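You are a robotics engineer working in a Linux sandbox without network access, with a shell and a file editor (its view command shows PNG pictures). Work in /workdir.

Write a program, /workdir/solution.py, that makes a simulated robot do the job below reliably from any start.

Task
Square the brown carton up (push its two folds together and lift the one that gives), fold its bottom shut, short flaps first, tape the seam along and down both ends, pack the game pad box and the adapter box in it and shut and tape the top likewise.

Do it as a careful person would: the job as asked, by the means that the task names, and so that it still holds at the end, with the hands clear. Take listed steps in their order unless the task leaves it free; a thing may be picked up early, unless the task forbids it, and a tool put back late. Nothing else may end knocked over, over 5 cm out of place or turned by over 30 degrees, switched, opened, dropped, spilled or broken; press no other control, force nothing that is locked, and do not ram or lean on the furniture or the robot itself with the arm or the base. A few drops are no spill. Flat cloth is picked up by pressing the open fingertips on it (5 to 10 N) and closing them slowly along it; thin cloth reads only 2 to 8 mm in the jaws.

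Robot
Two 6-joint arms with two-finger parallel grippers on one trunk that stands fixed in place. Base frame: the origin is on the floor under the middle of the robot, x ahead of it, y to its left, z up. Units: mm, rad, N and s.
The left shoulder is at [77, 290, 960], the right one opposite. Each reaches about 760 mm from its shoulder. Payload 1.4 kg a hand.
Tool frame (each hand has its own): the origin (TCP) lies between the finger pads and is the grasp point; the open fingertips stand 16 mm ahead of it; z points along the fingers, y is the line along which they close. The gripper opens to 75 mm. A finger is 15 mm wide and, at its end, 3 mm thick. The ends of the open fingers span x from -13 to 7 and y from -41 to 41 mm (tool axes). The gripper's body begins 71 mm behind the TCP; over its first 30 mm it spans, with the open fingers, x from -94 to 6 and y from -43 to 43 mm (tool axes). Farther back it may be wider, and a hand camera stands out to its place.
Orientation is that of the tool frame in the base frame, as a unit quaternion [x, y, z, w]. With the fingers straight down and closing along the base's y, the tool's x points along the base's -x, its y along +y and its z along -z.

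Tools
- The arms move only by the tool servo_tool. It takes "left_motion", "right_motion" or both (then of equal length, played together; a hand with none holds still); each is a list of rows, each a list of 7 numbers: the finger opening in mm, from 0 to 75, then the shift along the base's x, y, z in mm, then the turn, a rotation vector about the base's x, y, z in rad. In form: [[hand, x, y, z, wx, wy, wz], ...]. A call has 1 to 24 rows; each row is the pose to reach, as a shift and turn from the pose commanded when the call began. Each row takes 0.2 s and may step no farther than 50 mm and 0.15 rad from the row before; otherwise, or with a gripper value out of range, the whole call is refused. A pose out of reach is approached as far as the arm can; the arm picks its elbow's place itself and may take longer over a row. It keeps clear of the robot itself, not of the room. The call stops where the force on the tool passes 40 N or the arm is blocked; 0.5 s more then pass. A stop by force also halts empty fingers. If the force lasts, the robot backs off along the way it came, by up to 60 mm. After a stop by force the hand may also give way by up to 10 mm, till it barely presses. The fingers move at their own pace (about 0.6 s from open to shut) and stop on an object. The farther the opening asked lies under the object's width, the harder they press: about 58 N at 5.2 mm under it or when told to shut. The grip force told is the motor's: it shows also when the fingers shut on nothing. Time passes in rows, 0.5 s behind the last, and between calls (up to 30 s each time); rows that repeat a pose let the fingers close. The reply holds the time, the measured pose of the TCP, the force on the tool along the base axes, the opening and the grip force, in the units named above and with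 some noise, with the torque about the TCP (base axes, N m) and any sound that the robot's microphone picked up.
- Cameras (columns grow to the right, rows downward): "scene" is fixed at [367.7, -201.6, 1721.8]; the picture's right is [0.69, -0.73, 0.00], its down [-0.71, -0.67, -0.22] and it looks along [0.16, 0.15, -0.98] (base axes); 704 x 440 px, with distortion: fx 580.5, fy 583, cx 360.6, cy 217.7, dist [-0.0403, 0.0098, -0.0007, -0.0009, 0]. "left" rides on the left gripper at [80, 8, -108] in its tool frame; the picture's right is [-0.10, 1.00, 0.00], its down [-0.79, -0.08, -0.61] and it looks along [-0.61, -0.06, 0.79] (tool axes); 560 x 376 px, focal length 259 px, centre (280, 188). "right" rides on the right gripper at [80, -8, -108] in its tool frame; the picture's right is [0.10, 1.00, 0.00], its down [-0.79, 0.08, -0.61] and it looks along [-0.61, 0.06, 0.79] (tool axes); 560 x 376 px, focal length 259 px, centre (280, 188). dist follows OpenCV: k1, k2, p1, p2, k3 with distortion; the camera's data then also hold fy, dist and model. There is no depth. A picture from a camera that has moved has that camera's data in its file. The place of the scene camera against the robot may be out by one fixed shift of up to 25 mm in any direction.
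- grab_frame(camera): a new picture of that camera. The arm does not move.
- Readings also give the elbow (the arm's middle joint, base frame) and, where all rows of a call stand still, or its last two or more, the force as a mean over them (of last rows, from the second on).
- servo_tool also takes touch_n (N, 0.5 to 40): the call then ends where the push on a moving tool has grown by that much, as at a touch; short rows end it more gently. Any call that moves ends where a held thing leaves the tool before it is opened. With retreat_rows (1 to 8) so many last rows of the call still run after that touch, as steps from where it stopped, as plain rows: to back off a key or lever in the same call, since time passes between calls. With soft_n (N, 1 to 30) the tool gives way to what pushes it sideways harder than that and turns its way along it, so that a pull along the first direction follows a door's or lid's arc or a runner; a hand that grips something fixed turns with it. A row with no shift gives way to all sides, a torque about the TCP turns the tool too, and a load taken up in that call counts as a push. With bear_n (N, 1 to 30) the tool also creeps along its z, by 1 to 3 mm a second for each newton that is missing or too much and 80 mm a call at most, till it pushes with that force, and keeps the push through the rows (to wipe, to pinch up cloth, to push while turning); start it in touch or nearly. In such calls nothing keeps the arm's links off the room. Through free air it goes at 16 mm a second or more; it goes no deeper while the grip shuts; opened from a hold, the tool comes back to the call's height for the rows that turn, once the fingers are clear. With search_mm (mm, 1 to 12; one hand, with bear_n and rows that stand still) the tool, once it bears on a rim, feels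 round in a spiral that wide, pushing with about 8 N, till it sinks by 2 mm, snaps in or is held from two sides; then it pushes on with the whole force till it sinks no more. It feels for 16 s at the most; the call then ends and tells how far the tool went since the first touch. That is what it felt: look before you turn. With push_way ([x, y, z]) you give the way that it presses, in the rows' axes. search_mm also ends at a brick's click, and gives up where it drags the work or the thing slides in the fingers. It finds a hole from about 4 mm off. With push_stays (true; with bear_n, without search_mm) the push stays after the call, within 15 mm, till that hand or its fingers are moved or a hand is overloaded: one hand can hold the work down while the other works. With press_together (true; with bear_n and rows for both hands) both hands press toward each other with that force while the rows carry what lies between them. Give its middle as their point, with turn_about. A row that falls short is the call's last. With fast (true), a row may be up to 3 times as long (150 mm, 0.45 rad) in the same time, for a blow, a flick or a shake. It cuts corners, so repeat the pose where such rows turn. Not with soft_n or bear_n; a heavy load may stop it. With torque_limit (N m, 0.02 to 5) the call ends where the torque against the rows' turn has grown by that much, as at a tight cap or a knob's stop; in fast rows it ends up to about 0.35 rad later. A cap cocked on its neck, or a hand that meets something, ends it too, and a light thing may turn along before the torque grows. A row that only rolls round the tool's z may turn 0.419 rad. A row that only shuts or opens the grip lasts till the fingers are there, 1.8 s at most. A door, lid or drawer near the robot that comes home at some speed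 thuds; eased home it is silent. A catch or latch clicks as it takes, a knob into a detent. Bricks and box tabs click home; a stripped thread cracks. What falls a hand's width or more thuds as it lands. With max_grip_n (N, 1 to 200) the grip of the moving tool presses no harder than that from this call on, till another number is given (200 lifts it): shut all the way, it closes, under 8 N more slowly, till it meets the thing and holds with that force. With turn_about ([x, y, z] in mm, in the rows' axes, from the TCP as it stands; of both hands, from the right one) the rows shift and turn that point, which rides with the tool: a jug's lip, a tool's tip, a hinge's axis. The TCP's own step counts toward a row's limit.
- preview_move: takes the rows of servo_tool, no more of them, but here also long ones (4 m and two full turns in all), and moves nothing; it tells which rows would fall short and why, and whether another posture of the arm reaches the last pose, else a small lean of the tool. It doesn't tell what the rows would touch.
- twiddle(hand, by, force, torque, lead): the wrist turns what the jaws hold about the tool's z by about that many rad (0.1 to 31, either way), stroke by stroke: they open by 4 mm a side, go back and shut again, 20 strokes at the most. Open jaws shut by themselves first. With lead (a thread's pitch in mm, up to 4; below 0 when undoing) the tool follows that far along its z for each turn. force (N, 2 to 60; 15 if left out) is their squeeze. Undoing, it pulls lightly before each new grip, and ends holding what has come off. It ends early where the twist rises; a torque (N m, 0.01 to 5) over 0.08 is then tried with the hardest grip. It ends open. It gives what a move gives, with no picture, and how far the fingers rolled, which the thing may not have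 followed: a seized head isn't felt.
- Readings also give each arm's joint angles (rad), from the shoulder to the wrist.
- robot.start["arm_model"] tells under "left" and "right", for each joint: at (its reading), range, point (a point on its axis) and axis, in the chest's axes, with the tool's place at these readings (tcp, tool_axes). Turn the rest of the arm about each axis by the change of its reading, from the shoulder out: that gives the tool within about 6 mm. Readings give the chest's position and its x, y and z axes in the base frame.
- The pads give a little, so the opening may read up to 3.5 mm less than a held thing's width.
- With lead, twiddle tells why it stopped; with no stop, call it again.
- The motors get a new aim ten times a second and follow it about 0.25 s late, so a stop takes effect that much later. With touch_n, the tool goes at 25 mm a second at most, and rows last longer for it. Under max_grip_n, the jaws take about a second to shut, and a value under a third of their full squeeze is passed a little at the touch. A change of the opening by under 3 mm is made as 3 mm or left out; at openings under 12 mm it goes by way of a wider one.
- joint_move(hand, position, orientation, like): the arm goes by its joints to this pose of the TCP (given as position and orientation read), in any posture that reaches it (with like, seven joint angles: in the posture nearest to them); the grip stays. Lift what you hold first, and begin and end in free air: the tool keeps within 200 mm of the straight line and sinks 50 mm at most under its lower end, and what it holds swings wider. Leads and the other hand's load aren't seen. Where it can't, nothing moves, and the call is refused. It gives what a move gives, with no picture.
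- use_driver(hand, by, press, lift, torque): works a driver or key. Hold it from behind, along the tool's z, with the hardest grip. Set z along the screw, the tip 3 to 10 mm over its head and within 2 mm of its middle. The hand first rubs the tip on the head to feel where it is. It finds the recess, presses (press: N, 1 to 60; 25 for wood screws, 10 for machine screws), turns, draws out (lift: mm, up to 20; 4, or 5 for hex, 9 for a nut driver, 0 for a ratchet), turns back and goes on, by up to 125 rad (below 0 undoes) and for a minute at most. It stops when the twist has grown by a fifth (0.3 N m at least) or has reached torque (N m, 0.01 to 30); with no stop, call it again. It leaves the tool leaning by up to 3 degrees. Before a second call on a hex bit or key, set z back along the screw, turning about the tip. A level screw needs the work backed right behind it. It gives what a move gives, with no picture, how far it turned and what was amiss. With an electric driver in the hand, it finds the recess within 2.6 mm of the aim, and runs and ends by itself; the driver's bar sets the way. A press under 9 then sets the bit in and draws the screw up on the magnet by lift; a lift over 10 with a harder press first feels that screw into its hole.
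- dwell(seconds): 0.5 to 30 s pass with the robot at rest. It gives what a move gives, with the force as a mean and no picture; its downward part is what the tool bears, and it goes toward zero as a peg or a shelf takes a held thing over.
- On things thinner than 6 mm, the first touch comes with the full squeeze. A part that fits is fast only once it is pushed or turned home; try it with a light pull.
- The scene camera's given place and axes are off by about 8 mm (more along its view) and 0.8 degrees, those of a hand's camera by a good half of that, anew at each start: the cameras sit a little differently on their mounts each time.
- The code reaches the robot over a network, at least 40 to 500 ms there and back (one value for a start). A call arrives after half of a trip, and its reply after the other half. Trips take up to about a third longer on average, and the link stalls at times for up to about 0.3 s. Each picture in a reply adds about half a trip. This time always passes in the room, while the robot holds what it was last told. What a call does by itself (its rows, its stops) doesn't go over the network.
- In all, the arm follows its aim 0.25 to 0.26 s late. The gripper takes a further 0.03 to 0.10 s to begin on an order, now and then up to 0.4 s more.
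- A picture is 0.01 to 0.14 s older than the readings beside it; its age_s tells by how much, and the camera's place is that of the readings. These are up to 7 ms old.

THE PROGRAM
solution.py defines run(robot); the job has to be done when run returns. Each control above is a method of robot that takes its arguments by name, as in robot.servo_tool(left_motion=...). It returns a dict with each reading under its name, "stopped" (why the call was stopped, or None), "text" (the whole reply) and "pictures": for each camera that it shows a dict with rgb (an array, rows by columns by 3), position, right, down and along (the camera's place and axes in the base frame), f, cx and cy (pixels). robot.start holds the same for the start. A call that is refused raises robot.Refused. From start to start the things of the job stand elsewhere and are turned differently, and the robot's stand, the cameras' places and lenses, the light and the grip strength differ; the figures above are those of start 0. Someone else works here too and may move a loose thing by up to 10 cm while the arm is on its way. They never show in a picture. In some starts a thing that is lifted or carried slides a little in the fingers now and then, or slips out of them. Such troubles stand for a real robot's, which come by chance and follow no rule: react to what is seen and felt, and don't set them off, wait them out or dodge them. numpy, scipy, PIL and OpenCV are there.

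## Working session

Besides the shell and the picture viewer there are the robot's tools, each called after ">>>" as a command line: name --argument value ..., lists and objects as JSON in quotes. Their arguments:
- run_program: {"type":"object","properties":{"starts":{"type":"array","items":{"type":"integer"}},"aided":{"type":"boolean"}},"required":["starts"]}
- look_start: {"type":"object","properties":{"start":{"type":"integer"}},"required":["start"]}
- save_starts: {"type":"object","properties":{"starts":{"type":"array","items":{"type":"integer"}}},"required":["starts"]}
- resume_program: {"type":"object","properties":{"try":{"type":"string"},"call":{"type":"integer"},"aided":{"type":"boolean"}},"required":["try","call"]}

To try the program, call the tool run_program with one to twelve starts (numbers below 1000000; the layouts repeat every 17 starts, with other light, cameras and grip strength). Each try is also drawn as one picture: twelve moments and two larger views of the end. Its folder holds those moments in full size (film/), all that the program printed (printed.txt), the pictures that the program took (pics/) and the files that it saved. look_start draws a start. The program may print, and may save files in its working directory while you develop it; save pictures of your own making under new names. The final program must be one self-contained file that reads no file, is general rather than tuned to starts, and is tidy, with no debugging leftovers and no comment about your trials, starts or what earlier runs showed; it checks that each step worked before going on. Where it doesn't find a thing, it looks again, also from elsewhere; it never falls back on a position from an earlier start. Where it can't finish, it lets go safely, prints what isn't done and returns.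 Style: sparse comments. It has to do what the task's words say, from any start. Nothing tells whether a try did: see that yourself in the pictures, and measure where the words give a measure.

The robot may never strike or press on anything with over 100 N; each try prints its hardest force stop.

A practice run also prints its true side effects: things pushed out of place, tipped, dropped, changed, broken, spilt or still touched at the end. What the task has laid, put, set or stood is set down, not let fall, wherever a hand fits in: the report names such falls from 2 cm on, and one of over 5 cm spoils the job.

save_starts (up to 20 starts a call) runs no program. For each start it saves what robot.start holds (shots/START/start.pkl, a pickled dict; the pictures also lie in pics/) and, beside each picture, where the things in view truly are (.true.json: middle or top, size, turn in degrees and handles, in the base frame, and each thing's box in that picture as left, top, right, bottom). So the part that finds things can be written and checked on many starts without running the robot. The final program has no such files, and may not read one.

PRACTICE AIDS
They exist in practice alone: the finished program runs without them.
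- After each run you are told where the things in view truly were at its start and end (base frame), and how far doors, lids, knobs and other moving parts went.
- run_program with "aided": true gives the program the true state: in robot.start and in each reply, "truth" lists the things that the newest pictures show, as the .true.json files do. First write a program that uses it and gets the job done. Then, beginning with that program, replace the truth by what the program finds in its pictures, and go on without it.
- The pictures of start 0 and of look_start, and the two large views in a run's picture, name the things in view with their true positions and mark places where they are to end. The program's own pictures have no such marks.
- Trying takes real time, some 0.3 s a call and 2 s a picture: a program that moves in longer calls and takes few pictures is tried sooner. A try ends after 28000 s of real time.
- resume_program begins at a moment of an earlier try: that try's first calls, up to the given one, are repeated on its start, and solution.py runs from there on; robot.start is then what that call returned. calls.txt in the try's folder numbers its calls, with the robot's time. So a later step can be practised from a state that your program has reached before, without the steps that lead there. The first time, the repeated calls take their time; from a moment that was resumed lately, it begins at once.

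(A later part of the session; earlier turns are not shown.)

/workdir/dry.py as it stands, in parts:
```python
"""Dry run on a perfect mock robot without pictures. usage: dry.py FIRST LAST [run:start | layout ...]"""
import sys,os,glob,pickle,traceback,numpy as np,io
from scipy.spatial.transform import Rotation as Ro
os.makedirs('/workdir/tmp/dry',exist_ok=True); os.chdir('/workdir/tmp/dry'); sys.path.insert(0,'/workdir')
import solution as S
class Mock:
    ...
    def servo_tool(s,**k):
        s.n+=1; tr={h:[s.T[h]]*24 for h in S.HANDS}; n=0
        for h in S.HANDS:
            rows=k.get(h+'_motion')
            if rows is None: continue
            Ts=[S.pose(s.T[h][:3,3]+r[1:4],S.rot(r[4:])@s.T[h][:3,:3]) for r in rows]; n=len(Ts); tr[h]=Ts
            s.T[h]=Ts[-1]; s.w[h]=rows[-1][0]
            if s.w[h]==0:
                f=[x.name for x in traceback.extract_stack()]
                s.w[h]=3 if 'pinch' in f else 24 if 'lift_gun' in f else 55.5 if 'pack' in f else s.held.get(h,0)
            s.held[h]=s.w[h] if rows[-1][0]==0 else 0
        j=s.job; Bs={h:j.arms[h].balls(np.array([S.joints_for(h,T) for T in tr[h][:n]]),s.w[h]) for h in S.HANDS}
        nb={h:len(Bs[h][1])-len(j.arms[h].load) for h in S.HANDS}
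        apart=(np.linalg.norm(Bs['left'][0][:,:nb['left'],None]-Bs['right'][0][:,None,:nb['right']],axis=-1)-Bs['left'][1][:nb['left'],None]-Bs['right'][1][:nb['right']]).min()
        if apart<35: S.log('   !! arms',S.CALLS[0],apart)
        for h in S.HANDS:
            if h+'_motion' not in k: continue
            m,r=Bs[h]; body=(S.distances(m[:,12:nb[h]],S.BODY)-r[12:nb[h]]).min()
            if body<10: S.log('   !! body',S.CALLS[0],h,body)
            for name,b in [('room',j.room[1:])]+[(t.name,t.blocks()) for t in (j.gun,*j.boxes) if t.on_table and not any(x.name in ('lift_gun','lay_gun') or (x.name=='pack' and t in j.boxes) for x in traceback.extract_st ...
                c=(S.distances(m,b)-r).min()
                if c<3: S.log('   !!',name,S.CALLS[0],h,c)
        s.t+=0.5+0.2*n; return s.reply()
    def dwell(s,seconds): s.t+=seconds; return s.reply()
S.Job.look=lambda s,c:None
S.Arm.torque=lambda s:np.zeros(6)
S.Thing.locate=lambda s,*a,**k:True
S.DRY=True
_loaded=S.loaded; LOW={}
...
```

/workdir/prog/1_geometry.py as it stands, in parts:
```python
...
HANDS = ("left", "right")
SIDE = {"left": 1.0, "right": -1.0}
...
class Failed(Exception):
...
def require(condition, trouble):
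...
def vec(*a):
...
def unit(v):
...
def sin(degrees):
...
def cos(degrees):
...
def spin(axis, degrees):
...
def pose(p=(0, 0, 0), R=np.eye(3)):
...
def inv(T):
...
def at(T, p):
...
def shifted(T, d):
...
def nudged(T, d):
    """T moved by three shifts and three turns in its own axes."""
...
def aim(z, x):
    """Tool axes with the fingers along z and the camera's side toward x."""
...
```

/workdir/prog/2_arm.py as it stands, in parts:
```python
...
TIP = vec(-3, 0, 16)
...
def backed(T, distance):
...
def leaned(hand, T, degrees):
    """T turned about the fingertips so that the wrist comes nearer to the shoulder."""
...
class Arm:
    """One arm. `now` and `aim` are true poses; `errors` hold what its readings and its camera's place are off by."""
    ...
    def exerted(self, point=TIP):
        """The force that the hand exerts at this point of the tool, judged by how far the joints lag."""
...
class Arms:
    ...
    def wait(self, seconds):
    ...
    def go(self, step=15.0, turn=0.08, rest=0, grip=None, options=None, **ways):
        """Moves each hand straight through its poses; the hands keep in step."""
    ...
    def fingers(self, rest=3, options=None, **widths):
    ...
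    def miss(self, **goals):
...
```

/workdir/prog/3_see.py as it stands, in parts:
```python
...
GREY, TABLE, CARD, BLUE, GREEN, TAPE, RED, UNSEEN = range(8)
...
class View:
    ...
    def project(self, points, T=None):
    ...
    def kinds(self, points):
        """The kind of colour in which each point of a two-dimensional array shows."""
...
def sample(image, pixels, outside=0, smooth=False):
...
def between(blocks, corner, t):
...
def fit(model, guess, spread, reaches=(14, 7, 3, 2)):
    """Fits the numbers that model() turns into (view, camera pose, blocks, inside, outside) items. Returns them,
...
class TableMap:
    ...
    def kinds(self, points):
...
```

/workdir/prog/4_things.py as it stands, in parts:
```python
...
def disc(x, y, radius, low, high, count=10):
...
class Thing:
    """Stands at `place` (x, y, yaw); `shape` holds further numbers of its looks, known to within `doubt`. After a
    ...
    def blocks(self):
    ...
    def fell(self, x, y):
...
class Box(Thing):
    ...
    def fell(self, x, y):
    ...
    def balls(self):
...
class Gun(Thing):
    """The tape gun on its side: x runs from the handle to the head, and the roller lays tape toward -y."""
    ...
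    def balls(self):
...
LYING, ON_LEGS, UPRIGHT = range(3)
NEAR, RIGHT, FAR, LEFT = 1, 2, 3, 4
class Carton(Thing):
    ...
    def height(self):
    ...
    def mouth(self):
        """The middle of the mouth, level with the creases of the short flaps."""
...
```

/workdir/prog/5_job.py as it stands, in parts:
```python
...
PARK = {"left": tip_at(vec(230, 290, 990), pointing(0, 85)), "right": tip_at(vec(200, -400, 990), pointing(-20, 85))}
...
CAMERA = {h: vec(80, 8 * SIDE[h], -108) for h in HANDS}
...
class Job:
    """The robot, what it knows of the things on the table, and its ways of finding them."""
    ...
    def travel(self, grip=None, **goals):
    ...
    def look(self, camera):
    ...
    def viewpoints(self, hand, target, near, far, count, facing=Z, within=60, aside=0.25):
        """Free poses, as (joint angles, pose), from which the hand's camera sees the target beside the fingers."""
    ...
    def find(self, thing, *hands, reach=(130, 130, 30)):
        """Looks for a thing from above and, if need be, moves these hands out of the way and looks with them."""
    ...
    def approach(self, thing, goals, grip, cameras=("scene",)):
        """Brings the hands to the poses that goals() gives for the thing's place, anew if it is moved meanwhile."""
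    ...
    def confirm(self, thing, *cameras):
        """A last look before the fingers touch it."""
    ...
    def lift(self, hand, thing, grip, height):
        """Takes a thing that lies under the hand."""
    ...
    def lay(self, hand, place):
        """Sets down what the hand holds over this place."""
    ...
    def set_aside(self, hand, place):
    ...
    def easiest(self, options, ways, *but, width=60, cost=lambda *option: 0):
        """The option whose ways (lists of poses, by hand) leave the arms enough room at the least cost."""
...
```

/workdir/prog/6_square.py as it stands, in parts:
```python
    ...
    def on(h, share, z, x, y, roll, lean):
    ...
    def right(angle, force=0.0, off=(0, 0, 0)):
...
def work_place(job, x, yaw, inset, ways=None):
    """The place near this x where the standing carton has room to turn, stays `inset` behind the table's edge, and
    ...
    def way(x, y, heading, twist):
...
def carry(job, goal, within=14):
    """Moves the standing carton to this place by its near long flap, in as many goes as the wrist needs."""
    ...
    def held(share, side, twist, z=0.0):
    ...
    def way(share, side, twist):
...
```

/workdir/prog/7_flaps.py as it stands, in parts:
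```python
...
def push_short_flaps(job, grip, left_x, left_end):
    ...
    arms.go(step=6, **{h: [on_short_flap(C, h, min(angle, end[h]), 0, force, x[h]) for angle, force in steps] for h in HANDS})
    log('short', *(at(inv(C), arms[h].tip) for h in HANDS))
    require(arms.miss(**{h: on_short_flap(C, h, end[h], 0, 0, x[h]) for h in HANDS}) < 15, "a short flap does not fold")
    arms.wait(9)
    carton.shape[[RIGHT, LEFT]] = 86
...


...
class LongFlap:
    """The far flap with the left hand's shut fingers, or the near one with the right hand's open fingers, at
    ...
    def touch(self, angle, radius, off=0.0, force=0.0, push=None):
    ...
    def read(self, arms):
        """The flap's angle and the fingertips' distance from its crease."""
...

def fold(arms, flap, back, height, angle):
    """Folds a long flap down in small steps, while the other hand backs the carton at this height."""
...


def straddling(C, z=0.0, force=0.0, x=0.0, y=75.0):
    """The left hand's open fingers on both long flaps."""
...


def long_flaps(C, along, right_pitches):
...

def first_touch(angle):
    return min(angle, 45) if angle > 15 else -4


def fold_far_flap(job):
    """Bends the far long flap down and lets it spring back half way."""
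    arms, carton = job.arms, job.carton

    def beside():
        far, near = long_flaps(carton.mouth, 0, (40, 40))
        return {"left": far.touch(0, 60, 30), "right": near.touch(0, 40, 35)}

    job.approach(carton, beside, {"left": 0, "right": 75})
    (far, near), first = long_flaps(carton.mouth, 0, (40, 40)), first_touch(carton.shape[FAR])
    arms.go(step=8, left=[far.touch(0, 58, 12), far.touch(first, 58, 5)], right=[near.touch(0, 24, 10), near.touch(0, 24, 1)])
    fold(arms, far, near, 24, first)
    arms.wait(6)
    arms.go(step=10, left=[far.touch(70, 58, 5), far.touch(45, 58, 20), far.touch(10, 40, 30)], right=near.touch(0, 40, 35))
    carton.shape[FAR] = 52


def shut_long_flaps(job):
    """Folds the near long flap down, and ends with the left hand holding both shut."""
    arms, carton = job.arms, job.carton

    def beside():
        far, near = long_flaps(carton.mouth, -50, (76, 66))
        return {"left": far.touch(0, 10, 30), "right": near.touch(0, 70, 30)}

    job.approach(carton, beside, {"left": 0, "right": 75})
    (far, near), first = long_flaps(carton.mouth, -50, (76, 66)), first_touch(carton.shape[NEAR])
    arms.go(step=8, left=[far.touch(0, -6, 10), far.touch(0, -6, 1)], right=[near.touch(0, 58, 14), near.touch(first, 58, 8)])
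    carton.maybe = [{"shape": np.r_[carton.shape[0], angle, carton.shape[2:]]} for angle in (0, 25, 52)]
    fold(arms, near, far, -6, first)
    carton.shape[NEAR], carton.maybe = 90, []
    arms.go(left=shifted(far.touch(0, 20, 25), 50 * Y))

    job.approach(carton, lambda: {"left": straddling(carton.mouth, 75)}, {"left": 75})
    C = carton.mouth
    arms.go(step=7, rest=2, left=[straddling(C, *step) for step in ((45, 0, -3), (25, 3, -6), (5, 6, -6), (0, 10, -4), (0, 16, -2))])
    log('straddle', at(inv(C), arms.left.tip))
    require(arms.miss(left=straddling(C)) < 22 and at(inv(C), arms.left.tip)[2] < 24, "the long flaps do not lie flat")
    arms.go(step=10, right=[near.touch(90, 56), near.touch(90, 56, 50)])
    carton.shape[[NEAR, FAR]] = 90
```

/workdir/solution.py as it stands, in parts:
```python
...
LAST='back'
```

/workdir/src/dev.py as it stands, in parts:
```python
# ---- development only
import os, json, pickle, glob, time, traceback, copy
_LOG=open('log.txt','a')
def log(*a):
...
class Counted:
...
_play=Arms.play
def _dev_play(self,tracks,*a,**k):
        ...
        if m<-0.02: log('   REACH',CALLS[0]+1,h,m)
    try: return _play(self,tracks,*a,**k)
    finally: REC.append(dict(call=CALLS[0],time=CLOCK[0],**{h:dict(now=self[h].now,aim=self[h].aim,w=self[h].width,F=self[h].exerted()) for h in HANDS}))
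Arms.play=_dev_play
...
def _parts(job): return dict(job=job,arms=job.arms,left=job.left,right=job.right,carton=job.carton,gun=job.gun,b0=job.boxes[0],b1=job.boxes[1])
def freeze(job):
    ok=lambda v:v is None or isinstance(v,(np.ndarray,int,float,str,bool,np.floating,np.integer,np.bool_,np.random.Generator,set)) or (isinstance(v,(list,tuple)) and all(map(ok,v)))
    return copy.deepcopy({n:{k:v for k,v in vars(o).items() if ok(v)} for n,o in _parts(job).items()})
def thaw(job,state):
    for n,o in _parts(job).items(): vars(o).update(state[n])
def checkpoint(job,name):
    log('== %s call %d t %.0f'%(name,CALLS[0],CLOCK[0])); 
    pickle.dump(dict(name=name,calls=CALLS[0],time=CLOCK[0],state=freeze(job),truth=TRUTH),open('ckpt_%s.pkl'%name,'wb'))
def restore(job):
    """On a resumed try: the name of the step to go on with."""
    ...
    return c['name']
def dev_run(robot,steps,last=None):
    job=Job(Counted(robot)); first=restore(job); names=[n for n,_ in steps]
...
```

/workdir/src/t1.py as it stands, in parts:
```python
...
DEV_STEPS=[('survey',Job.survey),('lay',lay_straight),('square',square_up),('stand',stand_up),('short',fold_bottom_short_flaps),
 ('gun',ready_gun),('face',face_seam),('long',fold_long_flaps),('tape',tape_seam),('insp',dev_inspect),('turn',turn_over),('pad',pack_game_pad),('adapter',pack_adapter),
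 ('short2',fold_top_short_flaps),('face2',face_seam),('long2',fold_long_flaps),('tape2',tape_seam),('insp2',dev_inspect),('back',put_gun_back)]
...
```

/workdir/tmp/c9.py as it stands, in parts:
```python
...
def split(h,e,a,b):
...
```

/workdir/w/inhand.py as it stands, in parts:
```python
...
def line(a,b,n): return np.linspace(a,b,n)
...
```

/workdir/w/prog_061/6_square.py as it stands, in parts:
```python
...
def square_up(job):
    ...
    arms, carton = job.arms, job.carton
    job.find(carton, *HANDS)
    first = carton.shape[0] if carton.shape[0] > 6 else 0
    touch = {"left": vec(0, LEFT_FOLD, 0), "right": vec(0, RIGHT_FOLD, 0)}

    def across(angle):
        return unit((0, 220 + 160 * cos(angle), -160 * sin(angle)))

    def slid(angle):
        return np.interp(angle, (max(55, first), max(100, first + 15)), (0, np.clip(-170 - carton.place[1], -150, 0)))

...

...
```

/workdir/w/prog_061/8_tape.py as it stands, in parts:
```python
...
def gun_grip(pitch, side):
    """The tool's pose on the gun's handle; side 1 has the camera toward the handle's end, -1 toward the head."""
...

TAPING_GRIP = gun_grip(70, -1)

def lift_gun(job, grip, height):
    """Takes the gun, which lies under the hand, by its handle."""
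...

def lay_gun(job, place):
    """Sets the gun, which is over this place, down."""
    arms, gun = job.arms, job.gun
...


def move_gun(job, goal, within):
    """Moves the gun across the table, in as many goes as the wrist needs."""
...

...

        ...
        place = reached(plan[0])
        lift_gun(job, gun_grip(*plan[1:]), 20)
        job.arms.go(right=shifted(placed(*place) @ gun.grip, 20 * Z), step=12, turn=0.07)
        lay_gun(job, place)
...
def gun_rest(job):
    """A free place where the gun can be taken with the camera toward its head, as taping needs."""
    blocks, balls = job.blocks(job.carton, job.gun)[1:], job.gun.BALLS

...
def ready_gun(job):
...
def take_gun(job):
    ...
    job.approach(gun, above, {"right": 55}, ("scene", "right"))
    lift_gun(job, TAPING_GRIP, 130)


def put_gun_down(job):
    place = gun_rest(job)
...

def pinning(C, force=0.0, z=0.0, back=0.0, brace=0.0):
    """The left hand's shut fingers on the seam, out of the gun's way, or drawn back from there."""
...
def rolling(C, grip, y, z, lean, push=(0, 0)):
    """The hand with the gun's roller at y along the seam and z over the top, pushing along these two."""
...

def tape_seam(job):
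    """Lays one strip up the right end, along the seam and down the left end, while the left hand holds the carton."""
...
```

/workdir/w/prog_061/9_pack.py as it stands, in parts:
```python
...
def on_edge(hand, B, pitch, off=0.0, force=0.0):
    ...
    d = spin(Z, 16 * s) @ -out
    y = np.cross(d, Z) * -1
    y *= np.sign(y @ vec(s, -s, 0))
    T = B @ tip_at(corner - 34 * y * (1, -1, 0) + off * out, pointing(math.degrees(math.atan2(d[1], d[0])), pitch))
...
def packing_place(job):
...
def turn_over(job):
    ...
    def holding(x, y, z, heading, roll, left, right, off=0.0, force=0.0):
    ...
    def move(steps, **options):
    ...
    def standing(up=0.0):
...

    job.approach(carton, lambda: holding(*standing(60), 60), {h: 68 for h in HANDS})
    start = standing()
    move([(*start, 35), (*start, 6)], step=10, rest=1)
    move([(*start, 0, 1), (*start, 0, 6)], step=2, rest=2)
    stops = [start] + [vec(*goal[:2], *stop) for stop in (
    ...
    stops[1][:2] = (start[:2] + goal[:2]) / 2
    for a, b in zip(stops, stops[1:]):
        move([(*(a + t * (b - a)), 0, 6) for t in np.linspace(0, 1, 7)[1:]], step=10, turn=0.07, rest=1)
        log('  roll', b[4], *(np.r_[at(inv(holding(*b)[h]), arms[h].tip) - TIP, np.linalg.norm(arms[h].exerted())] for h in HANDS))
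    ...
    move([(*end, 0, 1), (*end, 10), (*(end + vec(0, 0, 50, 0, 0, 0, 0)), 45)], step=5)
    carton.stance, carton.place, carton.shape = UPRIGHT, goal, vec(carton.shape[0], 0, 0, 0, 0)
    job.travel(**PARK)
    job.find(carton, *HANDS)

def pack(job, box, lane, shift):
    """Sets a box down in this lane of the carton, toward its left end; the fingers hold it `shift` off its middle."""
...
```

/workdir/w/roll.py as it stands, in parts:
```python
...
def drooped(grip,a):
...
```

```bash
cd /workdir; ./ed <<'E'
between('7','def fold(arms','def straddling','''def first_touch(angle):
    return min(angle, 45) if angle > 15 else -4


def fold(job, flap, back, height):
    """Folds a long flap down in small steps, while the other hand backs the carton at this height."""
    arms, side = job.arms, FAR if flap.hand == "left" else NEAR
    angle, force, radius = first_touch(job.carton.shape[side]), 4.2, 58
    home, backing = flap.crease, at(back.touch(0, height, -1), TIP)
    arms.go(step=8, **{flap.hand: [flap.touch(0, 58, 13), flap.touch(angle, 58, 5 if side == FAR else 8)],
                       back.hand: [back.touch(0, height, 10), back.touch(0, height, 1)]})
    for _ in range(18):
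        push = max(angle, 0) + 3
        sideways = force * cos(push)
        arms.go(step=8, **{flap.hand: flap.touch(min(angle + 11, 88), 58 + np.clip((58 - radius) / 2, -8, 8), 0, force, push),
                           back.hand: back.touch(0, height, -1, max(sideways - 0.25 * force * sin(push), 0))})
        give = (arms[back.hand].tip - backing) @ back.out
        flap.crease = home - flap.out * (max(give, -4) + 0.9 * sideways)
        angle, radius = flap.read(arms)
        force = np.clip(-arms[flap.hand].exerted() @ flap.normal(angle), 4.8, 9)
        log('   fold', flap.hand, angle, radius, force, give)
        require(abs(give) < 35 and 20 < radius < 90, "the carton gives way under a long flap")
        job.carton.shape[side] = max(job.carton.shape[side], angle / 2)
        if angle > 78:
            flap.crease = home - flap.out * max(give, -4)
            arms.go(step=8, rest=2, **{flap.hand: flap.touch(90, 56, 0, 9), back.hand: back.touch(0, height, 6)})
            return
    raise Failed("a long flap does not fold")


''')
between('7','def first_touch(angle):\n    return min(angle, 45) if angle > 15 else -4\n\n\ndef fold_far','','''def fold_far_flap(job):
    """Bends the far long flap down and lets it spring back half way."""
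    arms, carton = job.arms, job.carton

    def beside():
        far, near = long_flaps(carton.mouth, 0, (40, 40))
        return {"left": far.touch(0, 60, 30), "right": near.touch(0, 40, 35)}

    job.approach(carton, beside, {"left": 0, "right": 75})
    far, near = long_flaps(carton.mouth, 0, (40, 40))
    fold(job, far, near, 24)
    arms.wait(6)
    arms.go(step=10, left=[far.touch(70, 58, 5), far.touch(45, 58, 20), far.touch(10, 40, 30)], right=near.touch(0, 40, 35))
    carton.shape[FAR] = 52


def fold_near_flap(job):
    """Folds the near long flap down and keeps it there till the left hand holds both."""
    arms, carton = job.arms, job.carton

    def beside():
        far, near = long_flaps(carton.mouth, -50, (76, 66))
        return {"left": far.touch(0, 10, 30), "right": near.touch(0, 70, 30)}

    job.approach(carton, beside, {"left": 0, "right": 75})
    far, near = long_flaps(carton.mouth, -50, (76, 66))
    fold(job, near, far, -6)
    carton.shape[NEAR] = 90
    arms.go(left=shifted(far.touch(0, 20, 25), 50 * Y))
    hold_shut(job)
    arms.go(step=10, right=[near.touch(90, 56), near.touch(90, 56, 50)])


def hold_shut(job):
    arms, carton = job.arms, job.carton
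    job.approach(carton, lambda: {"left": straddling(carton.mouth, 75)}, {"left": 75})
    C = carton.mouth
    arms.go(step=7, rest=2, left=[straddling(C, *step) for step in ((45, 0, -3), (25, 3, -6), (5, 6, -6), (0, 10, -4), (0, 16, -2))])
    log('straddle', at(inv(C), arms.left.tip))
    require(arms.miss(left=straddling(C)) < 25 and at(inv(C), arms.left.tip)[2] < 24, "the long flaps do not lie flat")
    carton.shape[[NEAR, FAR]] = 90
''')
between('8','TAPING_GRIP =','def move_gun','''TAPING_GRIP = gun_grip(73, -1)


''')
sub('8','''        lift_gun(job, gun_grip(*plan[1:]), 20)
''','''        job.lift("right", gun, gun_grip(*plan[1:]), 20)
''','lay_gun(job, place)\n    raise','job.lay("right", place)\n    raise','job.gun.BALLS','job.gun.balls()','lift_gun(job, TAPING_GRIP, 130)','job.lift("right", gun, TAPING_GRIP, 130)')
between('8','def put_gun_down','def pinning','')
between('8','def tape_seam','','''def drooped(grip, angle):
    return pose(grip[:3, 3], spin(Y, -angle) @ grip[:3, :3])


def sight_roller(job):
    """Measures with the left hand's camera how far the gun has turned in the fingers, and how far beside and above
    its reckoned place the roller is apart from that."""
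    carton, view, hand = job.carton, job.look("left"), job.right.now
    roller = disc(*Gun.ROLLER[:2], 12.3, 5, 53, 6)

    def model(p):
        T, G = nudged(view.T, p[:6]), hand @ inv(drooped(job.gun.grip, p[6]))
        return [(view, T, carton.blocks(), [CARD], [TABLE, GREY]),
                (view, T, at(G, roller) + carton.T[:3, :3] @ (p[7], 0, p[8]), [TAPE], [GREY, CARD])]

    spread = np.r_[4, 4, 4, np.radians([2, 2, 2]), 5, 5, 8]
    fits = [fit(model, np.r_[np.zeros(6), turn, 0, up], spread, (24, 14, 7, 3, 2)) for turn, up in ((2, 6), (2, 16), (9, 8), (-5, 8))]
    p, _, matches = max(fits, key=lambda f: f[2].sum())
    log('@sight', p[6:], matches)
    require(matches[0] > 55 and matches[1] > 22, "the tape gun's roller is not to be seen")
    return p[6:]


class Taping:
    """One strip up the right end, along the seam and down the left end. `felt` is where the gun finds the carton."""

    def __init__(self, job):
        self.job, self.arms, self.gun, self.felt = job, job.arms, job.gun, np.zeros(3)

    def roller(self, *where):
        return rolling(self.job.carton.mouth @ pose(self.felt), self.gun.grip, *where)

    def roll(self, *way, step=4, **more):
        self.arms.go(right=[self.roller(*where) for where in way], step=step, **more)
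        log('@%d,%d' % way[-1][:2], self.place(), self.arms.right.exerted(at(inv(self.gun.grip), Gun.ROLLER)) @ self.job.carton.mouth[:3, :3], len(self.arms.heard), 'SNAP' * self.arms.heard.count('snap'))

    def place(self):
        G = inv(self.job.carton.mouth) @ self.arms.right.now @ inv(self.gun.grip)
        return at(G, Gun.ROLLER) - self.felt - 1.5 * Z

    def line_up(self):
        self.job.approach(self.job.carton, lambda: {"right": self.roller(-190, 65, 20)}, {})
        droop = 0
        for _ in range(3):
            self.roll((-95, 40, 20), step=15, rest=1)
            turn, beside, above = sight_roller(self.job)
            droop += turn
            require(abs(droop - 3) < 10, "the tape gun has turned in the fingers")
            self.gun.grip, self.felt = drooped(self.gun.grip, turn), vec(4 - beside, 0, 5 - above)
            self.arms.right.carry(self.gun)
            if abs(turn) < 1.5:
                break

    def up_right_end(self):
        self.roll((-155, 30, 15), (-148, -46, 15), step=15)
        self.arms.heard = []
        self.roll((-125, -46, 15, (6.5, 0)), step=6, rest=3)
        require(abs(self.place()[1] + 127.5) < 16, "the roller does not meet the carton's end")
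        self.felt[1] = self.place()[1] + 127.5
        self.roll((-125, -22, 15, (6.5, 1)), (-125, -12, 17, (6, 0.5)), step=5)
        self.roll((-125, -6, 18, (2.5, 0.5)), (-124, 4, 19, (1, 0.5)), (-119, 16, 21, (0.5, 0.5)), rest=1)
        self.roll((-108, 18, 23, (0.5, 0)), (-104, 14, 24, (0, -2)), rest=1)
        require(self.place()[2] > 4, "the roller does not climb the edge")
        self.roll((-100, 16, 24, (0, -8)), (-68, 16, 25, (0, -8)), step=5)
        require("rip" in self.arms.heard, "the tape does not stick")

    def along_seam(self):
        """The tape holds the flaps by now; the left hand makes way and then pins the carton behind the gun."""
        C = self.job.carton.mouth
        self.arms.go(left=[straddling(C), straddling(C, 15, y=110), straddling(C, 50, x=70, y=120)])
        self.job.travel({"left": 0}, left=pinning(C, 0, 50, 170))
        self.roll((-20, 16, 36, (0, -8)), (95, 16, 38, (0, -8)), step=8)
        self.arms.go(left=[pinning(C, 0, 30, 70), pinning(C, 0, 10)])
        self.arms.go(left=pinning(C, 16), step=8, rest=2)

    def down_left_end(self):
        carton, lag = self.job.carton, np.clip(89 - self.place()[1], 0, 15)
        for lead in (lag, lag + 10, lag + 20):
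            self.roll((113 + lead, 15, 44, (0, -7)), (120 + lead, 11, 52, (0, -4)), (123 + lead, 2, 57, (-1, -2)),
                      (124, -10, 60, (-1.5, -1)))
            if self.place()[2] < 0:
                break
        require(self.place()[2] < 0, "the roller does not get over the edge")
        end = -51 if carton.stance == ON_LEGS else -45
        self.roll((124, -11, 60, (-6, -1)), step=5, left=pinning(carton.mouth, 16, brace=1.5))
        self.roll((124, end, 60, (-6, -1)), step=3)
        self.arms.heard = []
        for lean in (48, 40, 34, 26):
            self.roll((124, end, lean, (-4.5, -1)), step=15, turn=0.04)
            if "snap" in self.arms.heard:
                break

    def leave(self):
        """Lifts the roller and the left hand off the carton, wherever they are."""
        C, (_, y, z) = self.job.carton.mouth, self.place()
        if self.arms.right.width < 12:
            return
        if z < 0:
            y, z = math.copysign(160, y), z + 10
            self.roll((y, z, 30 if y > 0 else 15), step=6)
        if self.arms.miss(left=pinning(C)) < 45:
            self.arms.go(left=[pinning(C), pinning(C, 0, 30, 70), pinning(C, 0, 50, 170)])
        self.roll((y, 55, 25), (min(y, 60), 85, 20), (-190, 85, 20), step=15)


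def tape_seam(job):
    take_gun(job)
    taping = Taping(job)
    taping.line_up()
    try:
        taping.up_right_end()
        taping.along_seam()
        taping.down_left_end()
    finally:
        taping.leave()
    job.set_aside("right", gun_rest(job))
    job.travel(left=PARK["left"])


ACROSS = np.r_[-64:-39:6, -10:11:5, 40:65:6]
SEAM = [(y, 5) for y in range(-100, 101, 20)]


def tape_shows(view, C, rows):
    """For each row (y, z) across the strip's way: is it in plain sight, and is its middle of the tape's colour?"""
    points = at(C, [[(x, y, z) for x in ACROSS] for y, z in rows])
    tint = sample(view.tint, view.project(points), smooth=True)
    orange = np.median((tint[..., 0] - tint[..., 1]).reshape(len(rows), 3, -1), -1)
    seen = np.isin(view.kinds(points), (CARD, TAPE)).mean(1) > 0.9
    log('   tape', view.camera, rows[0], np.where(seen, 100 * (orange[:, 1] - orange[:, ::2].max(1)), -99).astype(int))
    return np.array([seen, seen & (orange[:, 1] - orange[:, ::2].max(1) > 0.14)])


def check_tape(job):
    """Looks at the seam and at both ends, from further places where the tape does not show."""
    job.find(job.carton, "left")
    C = job.carton.mouth
    parts = [("seam", "right", SEAM, Z, unit(Z - 0.6 * C[:3, 0]))]
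    for h in HANDS:
        out = SIDE[h] * C[:3, 1]
        parts.append((h + " end", h, [(113 * SIDE[h], z) for z in (-18, -24, -30, -36)], out, unit(out + 0.5 * Z)))
    for name, hand, rows, normal, best in parts:
        target = at(C, (0, *np.mean(rows, 0)))
        known = tape_shows(job.look("scene"), C, rows) if rows is SEAM else np.zeros((2, len(rows)), bool)
        if known[1].mean() < 0.85:
            places = [T for _, T in job.viewpoints(hand, target, 160, 300, 100, normal, 66, 0.7)]
            places.sort(key=lambda T: -unit(at(T, CAMERA[hand]) - target) @ best)
            log('   places', name, len(places))
            for T in places[::len(places) // 6 + 1][:3]:
                job.travel(**{hand: T})
                known |= tape_shows(job.look(hand), C, rows)
                if known[1].mean() > 0.7:
                    break
            job.travel(**{hand: PARK[hand]})
        require((known[0] & ~known[1]).mean() < 0.2, f"tape is missing on the {name}")


def face_seam(job):
    grip = drooped(TAPING_GRIP, 3)

    def ways(C):
        far = LongFlap(C, "left", -50, (30, 40))
        return {"left": [pinning(C, 0, 10), far.touch(0, 20, 30)],
                "right": [rolling(C, grip, 125, -25, 60, (-6, -1)), rolling(C, grip, -140, -46, 15)]}

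    carry(job, work_place(job, 422, 60, 122, ways))


def seal(job):
    """Folds the long flaps and tapes them; what an earlier attempt has done is built on."""
    carton = job.carton
    ready_gun(job)
    job.find(carton, "left")
    if carton.shape[NEAR] < 15:
        face_seam(job)
        fold_far_flap(job)
    if carton.shape[NEAR] > 70 and tape_shows(job.look("scene"), carton.mouth, SEAM)[1].sum() > 2:
        hold_shut(job)
    else:
        carton.shape[[NEAR, FAR]] = np.minimum(carton.shape[[NEAR, FAR]], 52)
        fold_near_flap(job)
    tape_seam(job)
    check_tape(job)
''')
sub('9','''    y = np.cross(d, Z) * -1
''','''    y = np.cross(Z, d)
''','''    job.approach(carton, lambda: holding(*standing(60), 60), {h: 68 for h in HANDS})
    start = standing()
    move([(*start, 35), (*start, 6)], step=10, rest=1)
''','''    job.find(carton, *HANDS)
    if carton.stance == UPRIGHT:
        return
    job.approach(carton, lambda: holding(*standing(60), 60), {h: 68 for h in HANDS})
    start = standing()
    move([(*start, 35), (*start, 6)], step=10, rest=1)
    job.confirm(carton, "scene")
''','''    for a, b in zip(stops, stops[1:]):
''','''    upright = {"stance": UPRIGHT, "place": goal, "shape": vec(carton.shape[0], 0, 0, 0, 0)}
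    for a, b in zip(stops, stops[1:]):
        carton.maybe = [{}] * (a[4] < 100) + [upright] * (b[4] > 80)
''','''for h in HANDS))
    end = stops[-1]''','''for h in HANDS))
        require(b is stops[-1] or arms.miss(**holding(*b)) < 26, "the carton has slipped from between the hands")
    end = stops[-1]''','''    carton.stance, carton.place, carton.shape = UPRIGHT, goal, vec(carton.shape[0], 0, 0, 0, 0)
''','''    vars(carton).update(upright)
''')
between('9','def pack(job','','''def over_mouth(carton):
    return carton.mouth @ pose((0, 0, 128), spin(Y, -20) @ aim(-Z, -Y))


def lies_inside(job, box):
    """Looks into the carton for the box's colour."""
    job.travel(left=over_mouth(job.carton))
    floor = np.stack(np.meshgrid(np.arange(-75, 76, 5), np.arange(-105, 106, 5), -55), -1)[:, :, 0]
    share = max((job.look(camera).kinds(at(job.carton.mouth, floor)) == box.colour).mean() for camera in ("left", "scene"))
    log('  inside', box.name, share)
    return share > 0.015


def put_in(job, box, lane, shift):
    """Sets a box down in this lane of the carton, toward its left end; the fingers hold it `shift` off its middle."""
    arms, carton, plan = job.arms, job.carton, []

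    def grip(way, lean):
        return pose((way * shift, 0, box.size[2] - 4), aim(-Z, way * X) @ spin(Y, lean))

    def inside(x, y, z, lean):
        """The hand with the box's underside z over the carton's floor."""
        R = spin(Y, -lean) @ aim(-Z, -Y) @ spin(Y, plan[1])
        return carton.mouth @ pose((x, y, 3 - carton.height + box.size[2] + z), R)

    def above():
        plan[:] = job.easiest(product((-1, 1), (0, -6, -12, -18)),
                              lambda *p: {"left": [shifted(box.T @ grip(*p), z * Z) for z in (0, 70)]},
                              *job.boxes, width=75, cost=lambda way, lean: -lean / 200)
        return {"left": shifted(box.T @ grip(*plan), 70 * Z)}

    job.find(box, "left")
    job.approach(box, above, {"left": 75}, ("scene", "left"))
    job.lift("left", box, grip(*plan), 70)
    lean = 8 if lane > 0 else 2
    job.approach(carton, lambda: {"left": inside(-30, 0, 205, 22)}, {})
    try:
        arms.go(step=10, rest=1, left=[inside(0, 0, 195, 20), inside(0, -8, 112, 10), inside(0.8 * lane, -10, 62, lean + 1),
                                       inside(lane, 4, 38, lean)])
        arms.go(left=inside(lane, 4, -3, lean), step=5, rest=2)
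        log('  down', at(inv(inside(lane, 4, 0, lean)), arms.left.tip) - TIP, arms.left.width)
        require(arms.miss(left=inside(lane, 4, 0, lean)) < 15, f"the {box.name} does not get down to the carton's floor")
        arms.fingers(left=box.width + 12, options={"max_grip_n": 200})
        arms.left.carry()
    finally:
        arms.go(step=12, left=[inside(lane, 4, 45, lean), inside(lane / 2, 0, 75, lean + 2), inside(0, 0, 112, 10),
                               inside(0, 0, 200 if arms.left.held else 178, 20)])


def pack(job, box, lane, shift):
    carry(job, packing_place(job), 26)
    if box.on_table and not (box.maybe and lies_inside(job, box)):
        put_in(job, box, lane, shift)
    box.on_table = not lies_inside(job, box)
    if box.on_table:
        box.fell(*job.carton.place[:2])
    job.travel(left=PARK["left"])
    require(not box.on_table, f"the {box.name} is not in the carton")


def pack_game_pad(job):
    pack(job, job.boxes[0], 42, 26)


def pack_adapter(job):
    pack(job, job.boxes[1], -28, 22)


def put_gun_back(job):
    if job.gun.home is not None:
        move_gun(job, job.gun.home, 20)
    job.travel(**PARK)
''')
open('/workdir/prog/a_run.py','w').write('''

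# ---------------------------------------------------------------- the whole job

STEPS = (("find the things", Job.survey),
         ("square the carton up", square_up),
         ("stand it bottom up", stand_up),
         ("fold the bottom's short flaps", fold_bottom_short_flaps),
         ("shut and tape the bottom", seal),
         ("turn the carton over", turn_over),
         ("pack the game pad box", pack_game_pad),
         ("pack the adapter box", pack_adapter),
         ("fold the top's short flaps", fold_top_short_flaps),
         ("shut and tape the top", seal),
         ("put the tape gun back", put_gun_back))


def withdraw(job):
    """Frees the hands after a mishap, sets down what they still hold and parks them."""
    arms, troubles = job.arms, suppress(Failed, job.robot.Refused)
    for arm in (job.left, job.right):
        if arm.held and arm.width < 12:
            arm.held.fell(*(arm.now @ inv(arm.held.grip))[:2, 3])
            arm.carry()
        if not arm.held and arm.grip == 0 and arm.width > 1.2:
            with troubles:
                arms.fingers(**{arm.hand: min(arm.width + 30, 75)})
    with troubles:
        ways = {h: arms[h].now if arms[h].held else backed(arms[h].now, 45) for h in HANDS}
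        arms.go(step=10, **{h: [T, shifted(leaned(h, T, 5), 45 * Z)] for h, T in ways.items()
                            if arms.miss(**{h: PARK[h]}) > 30})
    for h in HANDS:
        if arms[h].held:
            with troubles:
                job.set_aside(h, gun_rest(job) if arms[h].held is job.gun else arms[h].held.place)
    with troubles:
        job.travel(**PARK)


def attempt(job, what, step, times=4):
    for _ in range(times):
        try:
            step(job)
            return True
        except Exception as trouble:
            print(f"Trying to {what}: {trouble}.")
            withdraw(job)
    return False


def run(robot):
    job = Job(robot)
    for k, (what, step) in enumerate(STEPS):
        if not attempt(job, what, step):
            left = [what for what, _ in STEPS[k:-1]]
            if not attempt(job, *STEPS[-1], times=1):
                left.append(STEPS[-1][0])
            if left:
                print("Not done: " + "; ".join(left) + ".")
                return
    print("The carton is packed and taped.")
''')
E
grep -h "fold " runs/06[01]_*/log.txt | awk '{if($4<rmin||!rmin)rmin=$4; if($4>rmax)rmax=$4; if($6<gmin)gmin=$6; if($6>gmax)gmax=$6} END {print rmin,rmax,gmin,gmax}'
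```

```text
47.96 66.08 -8.43 7.56
```

```bash
cd /workdir; ./ed <<'E'
between('a','    with troubles:\n        ways','    for h in HANDS:\n        if arms[h].held','''    with troubles:
        arms.go(step=10, **{h: arms[h].now for h in HANDS})
    for h in HANDS:
        if arms.miss(**{h: PARK[h]}) > 30:
            with troubles:
                T = arms[h].now if arms[h].held else backed(arms[h].now, 45)
                arms.go(step=10, **{h: [T, shifted(leaned(h, T, 5), 45 * Z)]})
''')
between('/workdir/src/dev.py','def dev_run','','''def print(*a,**k):
    if 'file' in k: return builtins.print(*a,**k)
    builtins.print(*a); log('PRINT',CALLS[0],*a)
_withdraw=withdraw
def withdraw(job):
    FAULT[0]=None
    log('FAILED call',CALLS[0],' < '.join('%s:%s'%(f.name,f.line[:40]) for f in traceback.extract_tb(sys.exc_info()[2])[::-1] if f.name not in ('require','_dev_play','attempt','g'))[:400])
    for c in ('scene','left','right'): job.look(c)
    _withdraw(job); log('  withdrawn',CALLS[0],[job.arms.miss(**{h:PARK[h]}) for h in HANDS]>[30,30])
def dev_run(robot,steps,last=None):
    job=Job(Counted(robot)); first=restore(job); names=[n for n,_ in steps]
    first=RENAME.get(first,first); luck=np.random.default_rng(int(abs(robot.start['left_position'][0]*1000)))
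    try:
        for name,step in steps[names.index(first) if first else 0:]:
            job.arms.wait(0.5) if name!=first and name!=names[0] else None
            checkpoint(job,name)
            FAULT[0]=FAULTS[name](job,luck) if name in FAULTS else None
            if not attempt(job,name,step): log('GAVE UP',name); return
            if name==last: break
        job.arms.wait(0.5); checkpoint(job,names[names.index(name)+1] if name!=names[-1] else 'end')
    except Exception:
        log('FAILED CRASH',CALLS[0],''.join(traceback.format_exc().splitlines(True)[-9:]))
    finally: pickle.dump(REC,open('rec.pkl','wb'))
''')
sub('/workdir/src/dev.py','import os, json,','import sys, builtins, os, json,','traceback, copy\n','traceback\nfrom copy import deepcopy\nFAULT=[None]\n','copy.deepcopy','deepcopy',
'''    try: return _play(self,tracks,*a,**k)
''','''    if FAULT[0]: FAULT[0](self,[f.name for f in traceback.extract_stack()])
    try: return _play(self,tracks,*a,**k)
''','''    for n,o in _parts(job).items(): vars(o).update(state[n])
''','''    for n,o in _parts(job).items(): vars(o).update(state[n])
    if state['job'].get('gun_home') is not None: job.gun.home=state['job']['gun_home']
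''')
open('/workdir/src/t1.py','w').write('''DEV_STEPS=list(zip('survey square stand short seal turn pad adapter short2 seal2 back'.split(),[s for _,s in STEPS]))
RENAME=dict(lay='square',gun='seal',face='seal',insp='seal',face2='seal2',insp2='seal2')
FAULTS={}
def run(robot):
    dev_run(robot,DEV_STEPS,LAST)
''')
sub('/workdir/dry.py',"24 if 'lift_gun' in f else 55.5 if 'pack' in f","(24 if h=='right' else 55.5) if 'lift' in f","x.name in ('lift_gun','lay_gun') or (x.name=='pack' and t in j.boxes)","x.name in ('lift','lay') or (x.name=='put_in' and t in j.boxes)",
"S.Thing.locate=lambda s,*a,**k:True","""def _locate(s,*a,**k):
    if s.maybe: vars(s).update({k:v for k,v in s.maybe[0].items()},maybe=[])
    return True
S.Thing.locate=_locate; S.Thing.colours=lambda s,v:(1,0); S.sight_roller=lambda j:(3*(j.gun.grip is S.TAPING_GRIP),0,5); S.lies_inside=lambda j,b:j.travel(left=S.over_mouth(j.carton)) or True
S.tape_shows=lambda v,C,rows:np.ones((2,len(rows)),bool)*(v!='scene' )
_require=S.require
S.require=lambda c,t:_require(c or 'stick' in t,t)""","S.Job.look=lambda s,c:None","S.Job.look=lambda s,c:c")
E
./mk back && K=places ./dr square back 0 1 2 5 8 13
```

```text
# 0 t=249 calls=107 == square|!! game pad box 9 left 0.71|!! game pad box 10 left 2.31|== seal|FAILED 110   line 1603, in up_right_end|File "/workdir/dry.py", line 46, in <lambda>|line 26, in require|raise Failed(trouble)|solution.Failed: the roller does not meet the carton's end
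# 1 t=248 calls=107 == square|!! game pad box 9 left -3.09|!! game pad box 10 left -0.82|!! game pad box 11 left 2.63|!! game pad box 14 left 2.57|== seal|FAILED 110   line 1603, in up_right_end|File "/workdir/dry.py", line 46, in <lambda>|line 26, in require|raise Failed(trouble)|solution.Failed: the roller does not meet the carton's end
# 2 t=272 calls=116 == square|!! game pad box 15 left -0.46|== seal|FAILED 119   line 1603, in up_right_end|File "/workdir/dry.py", line 46, in <lambda>|line 26, in require|raise Failed(trouble)|solution.Failed: the roller does not meet the carton's end
# 5 t=248 calls=107 == seal|FAILED 110   line 1603, in up_right_end|File "/workdir/dry.py", line 46, in <lambda>|line 26, in require|raise Failed(trouble)|solution.Failed: the roller does not meet the carton's end
# 8 t=248 calls=107 == square|!! tape gun 9 right 1.36|== seal|FAILED 110   line 1603, in up_right_end|File "/workdir/dry.py", line 46, in <lambda>|line 26, in require|raise Failed(trouble)|solution.Failed: the roller does not meet the carton's end
# 13 t=250 calls=107 == square|!! tape gun 9 right -3.91|!! tape gun 10 right -1.18|== seal|FAILED 110   line 1603, in up_right_end|File "/workdir/dry.py", line 46, in <lambda>|line 26, in require|raise Failed(trouble)|solution.Failed: the roller does not meet the carton's end
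```

```bash
cd /workdir; ./ed <<'E'
sub('/workdir/dry.py',"S.DRY=True","S.DRY=True; S.Arm.now=property(lambda s:s.aim)")
E
K=places W=900 ./dr square back 0 1 2 5 8 13 | sed 's/== square|[^=]*//'
```

```text
# 0 t=352 calls=146 == seal|places seam 100|places left end 100|places right end 9|== turn|FAILED 149 Traceback (most recent call last):|File "/workdir/dry.py", line 63, in <module>|for name,step in S.DEV_STEPS[names.index(first):names.index(last)+1]: S.log('==',name); step(job)|line 1781, in turn_over|TypeError: can't multiply sequence by non-int of type 'numpy.bool'
# 1 t=352 calls=146 == seal|places seam 100|places left end 100|places right end 9|== turn|FAILED 149 Traceback (most recent call last):|File "/workdir/dry.py", line 63, in <module>|for name,step in S.DEV_STEPS[names.index(first):names.index(last)+1]: S.log('==',name); step(job)|line 1781, in turn_over|TypeError: can't multiply sequence by non-int of type 'numpy.bool'
# 2 t=375 calls=155 == seal|places seam 100|places left end 100|places right end 12|== turn|FAILED 158 Traceback (most recent call last):|File "/workdir/dry.py", line 63, in <module>|for name,step in S.DEV_STEPS[names.index(first):names.index(last)+1]: S.log('==',name); step(job)|line 1781, in turn_over|TypeError: can't multiply sequence by non-int of type 'numpy.bool'
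# 5 t=351 calls=146 == seal|places seam 100|places left end 100|places right end 8|== turn|FAILED 149 Traceback (most recent call last):|File "/workdir/dry.py", line 63, in <module>|for name,step in S.DEV_STEPS[names.index(first):names.index(last)+1]: S.log('==',name); step(job)|line 1781, in turn_over|TypeError: can't multiply sequence by non-int of type 'numpy.bool'
# 8 t=350 calls=146 == seal|places seam 100|places left end 100|places right end 9|== turn|FAILED 149 Traceback (most recent call last):|File "/workdir/dry.py", line 63, in <module>|for name,step in S.DEV_STEPS[names.index(first):names.index(last)+1]: S.log('==',name); step(job)|line 1781, in turn_over|TypeError: can't multiply sequence by non-int of type 'numpy.bool'
# 13 t=352 calls=146 == seal|places seam 100|places left end 100|places right end 9|== turn|FAILED 149 Traceback (most recent call last):|File "/workdir/dry.py", line 63, in <module>|for name,step in S.DEV_STEPS[names.index(first):names.index(last)+1]: S.log('==',name); step(job)|line 1781, in turn_over|TypeError: can't multiply sequence by non-int of type 'numpy.bool'
```

```bash
cd /workdir; ./ed <<'E'
sub('9','carton.maybe = [{}] * (a[4] < 100) + [upright] * (b[4] > 80)','carton.maybe = [upright, {}] if a[4] < 100 else [upright]')
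sub('8','160, 300, 100, normal','160, 300, 200, normal')
E
./mk back; K=places W=700 ./dr square back | sed 's/== square|[^=]*//; s/places seam 200|places left end 200|places right end/RE/g'
```

```text
# 0 t=724 calls=304 == seal|RE 24|== seal2|RE 30
# 1 t=723 calls=303 == seal|RE 22|== seal2|RE 35
# 2 t=744 calls=311 == seal|RE 18|== seal2|!! room 269 right -15.07|!! room 270 right -11.28|!! room 271 right 1.84|RE 30
# 3 t=722 calls=303 == seal|RE 24|== seal2|RE 28
# 4 t=722 calls=303 == seal|RE 24|== seal2|RE 42
# 5 t=716 calls=302 == seal|RE 23|== seal2|!! room 260 right 2.96|RE 19
# 7 t=739 calls=310 == seal|!! arms 105 31.37|RE 26|== seal2|!! arms 257 32.46|RE 29
# 8 t=718 calls=302 == seal|RE 24|== seal2|RE 42
# 10 t=718 calls=302 == seal|RE 24|== seal2|RE 42
# 12 t=717 calls=302 == seal|RE 24|== seal2|RE 42
# 13 t=721 calls=302 == seal|RE 24|== seal2|RE 42
# 15 t=707 calls=297 == seal|RE 24|== seal2|RE 30
```

```bash
cd /workdir; V=1 W=100000 ./dr square back 2 | tr '|' '\n' | grep -B3 -A2 '!! room' | cut -c1-150;  V=1 W=100000 ./dr square back 7 | tr '|' '\n' | grep -B3 -A2 '!! arms' | cut -c1-150 | head -8; V=1 W=100000 ./dr square back 2 | tr '|' '\n' | grep carry
```

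```text
lift tape gun [-0.1  0.1  0. ]
@-95,40 [ -0.  -94.9  40.1] [ 0.  -0.1 -4.6] 0
@-95,40 [ -0.1 -94.9  40.1] [ 0.  -0.1 -4.6] 0
!! room 269 right -15.07
@-148,-46 [  -0.1 -147.8  -46. ] [-0.   0.1 -4.6] 0
!! room 270 right -11.28
@-125,-46 [  -0.1 -124.8  -46. ] [-0.   0.1 -4.6] 0
!! room 271 right 1.84
@-125,-12 [  -0.1 -124.8  -11.9] [-0.   0.  -4.6] 0
@-119,16 [  -0.1 -118.9   16.1] [ 0.  -0.1 -4.6] 0
fold right 69.58 58.45 4.8 -0.02
fold right 80.64 58.5 4.8 -0.02
straddle [-2. 75. 13.]
!! arms 105 31.37
confirm tape gun 0
lift tape gun [-0.1  0.1  0. ]
--
fold right 69.71 58.44 4.8 -0.02
carry [ 405. -200.   45.] [395. -95.  -7.] [0.8, 1, 5]
carry [ 397.  -116.     3.4] [395. -95.  -7.] [1, -1, 0]
carry [395. -95.  -7.] [435. -95.  60.] [0.8, -1, 0]
carry [427.  -95.   46.6] [435. -95.  60.] [1, 1, -5]
carry [380.  -95.  -41.3] [400. -80.  -7.] [1, -1, 0]
carry [400. -80.  -7.] [435. -95.  60.] [0.8, -1, 0]
carry [428.  -92.   46.6] [435. -95.  60.] [1, 1, 0]
```

```bash
cd /workdir; ./ed <<'E'
sub('4','''        return np.array([(-135, -18, 29, 22), (-95, -18, 29, 22), (36.5, 8.5, 29, 58), (95, -30, 29, 36), (130, -40, 29, 34)])
''','''        return np.array([(-135, -18, 29, 22), (-95, -18, 29, 22), (36.5, 8.5, 29, 58), (100, -30, 29, 36),
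                         (135, -45, 14, 21), (135, -45, 44, 21)])
''')
sub('8','(-155, 30, 15), (-148, -46, 15)','(-152, 30, 15), (-143, -46, 15)','''    grip = drooped(TAPING_GRIP, 3)

''','''    grip = job.gun.grip = drooped(TAPING_GRIP, 3)

''','''    carry(job, work_place(job, 422, 60, 122, ways))''','''    job.right.carry(job.gun)
    place = work_place(job, 422, 60, 122, ways)
    job.right.carry()
    carry(job, place)''')
E
./mk back; V=1 W=100000 ./dr square back | tr '|' '\n' | grep -E '^#|!! (room|ff|body)|REACH|FAILED|easiest \(4[0-9][05], -[0-9]*\) ' | sed 's/locate.*//; s/flat place.*//; s/easiest//; s/== square//' | tr '\n' ' ' | sed 's/#/\n#/g'
```

```text
# 0 t=723 calls=304   (445, -80) 0.0  (445, -80) 0.0 
# 1 t=722 calls=303   (440, -80) 0.0  (440, -80) 0.0 
# 2 t=743 calls=311   (435, -95) 0.01  (435, -100) 0.01 !! room 269 right -7.62 !! room 270 right -3.69 
# 3 t=721 calls=303   (445, -85) 0.0  (445, -80) 0.0 
# 4 t=722 calls=303   (445, -80) 0.0  (445, -80) 0.0 
# 5 t=715 calls=302   (445, -80) 0.0  (445, -80) 0.0 
# 7 t=738 calls=310   (445, -85) 0.04  (455, -80) 0.0 
# 8 t=717 calls=302   (445, -80) 0.0  (445, -80) 0.0 
# 10 t=717 calls=302   (445, -80) 0.0  (445, -80) 0.0 
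# 12 t=716 calls=302   (445, -80) 0.0  (445, -80) 0.0 
# 13 t=720 calls=302   (445, -80) 0.0  (445, -80) 0.0 
# 15 t=707 calls=297   (445, -80) 0.0  (445, -80) 0.0 
```

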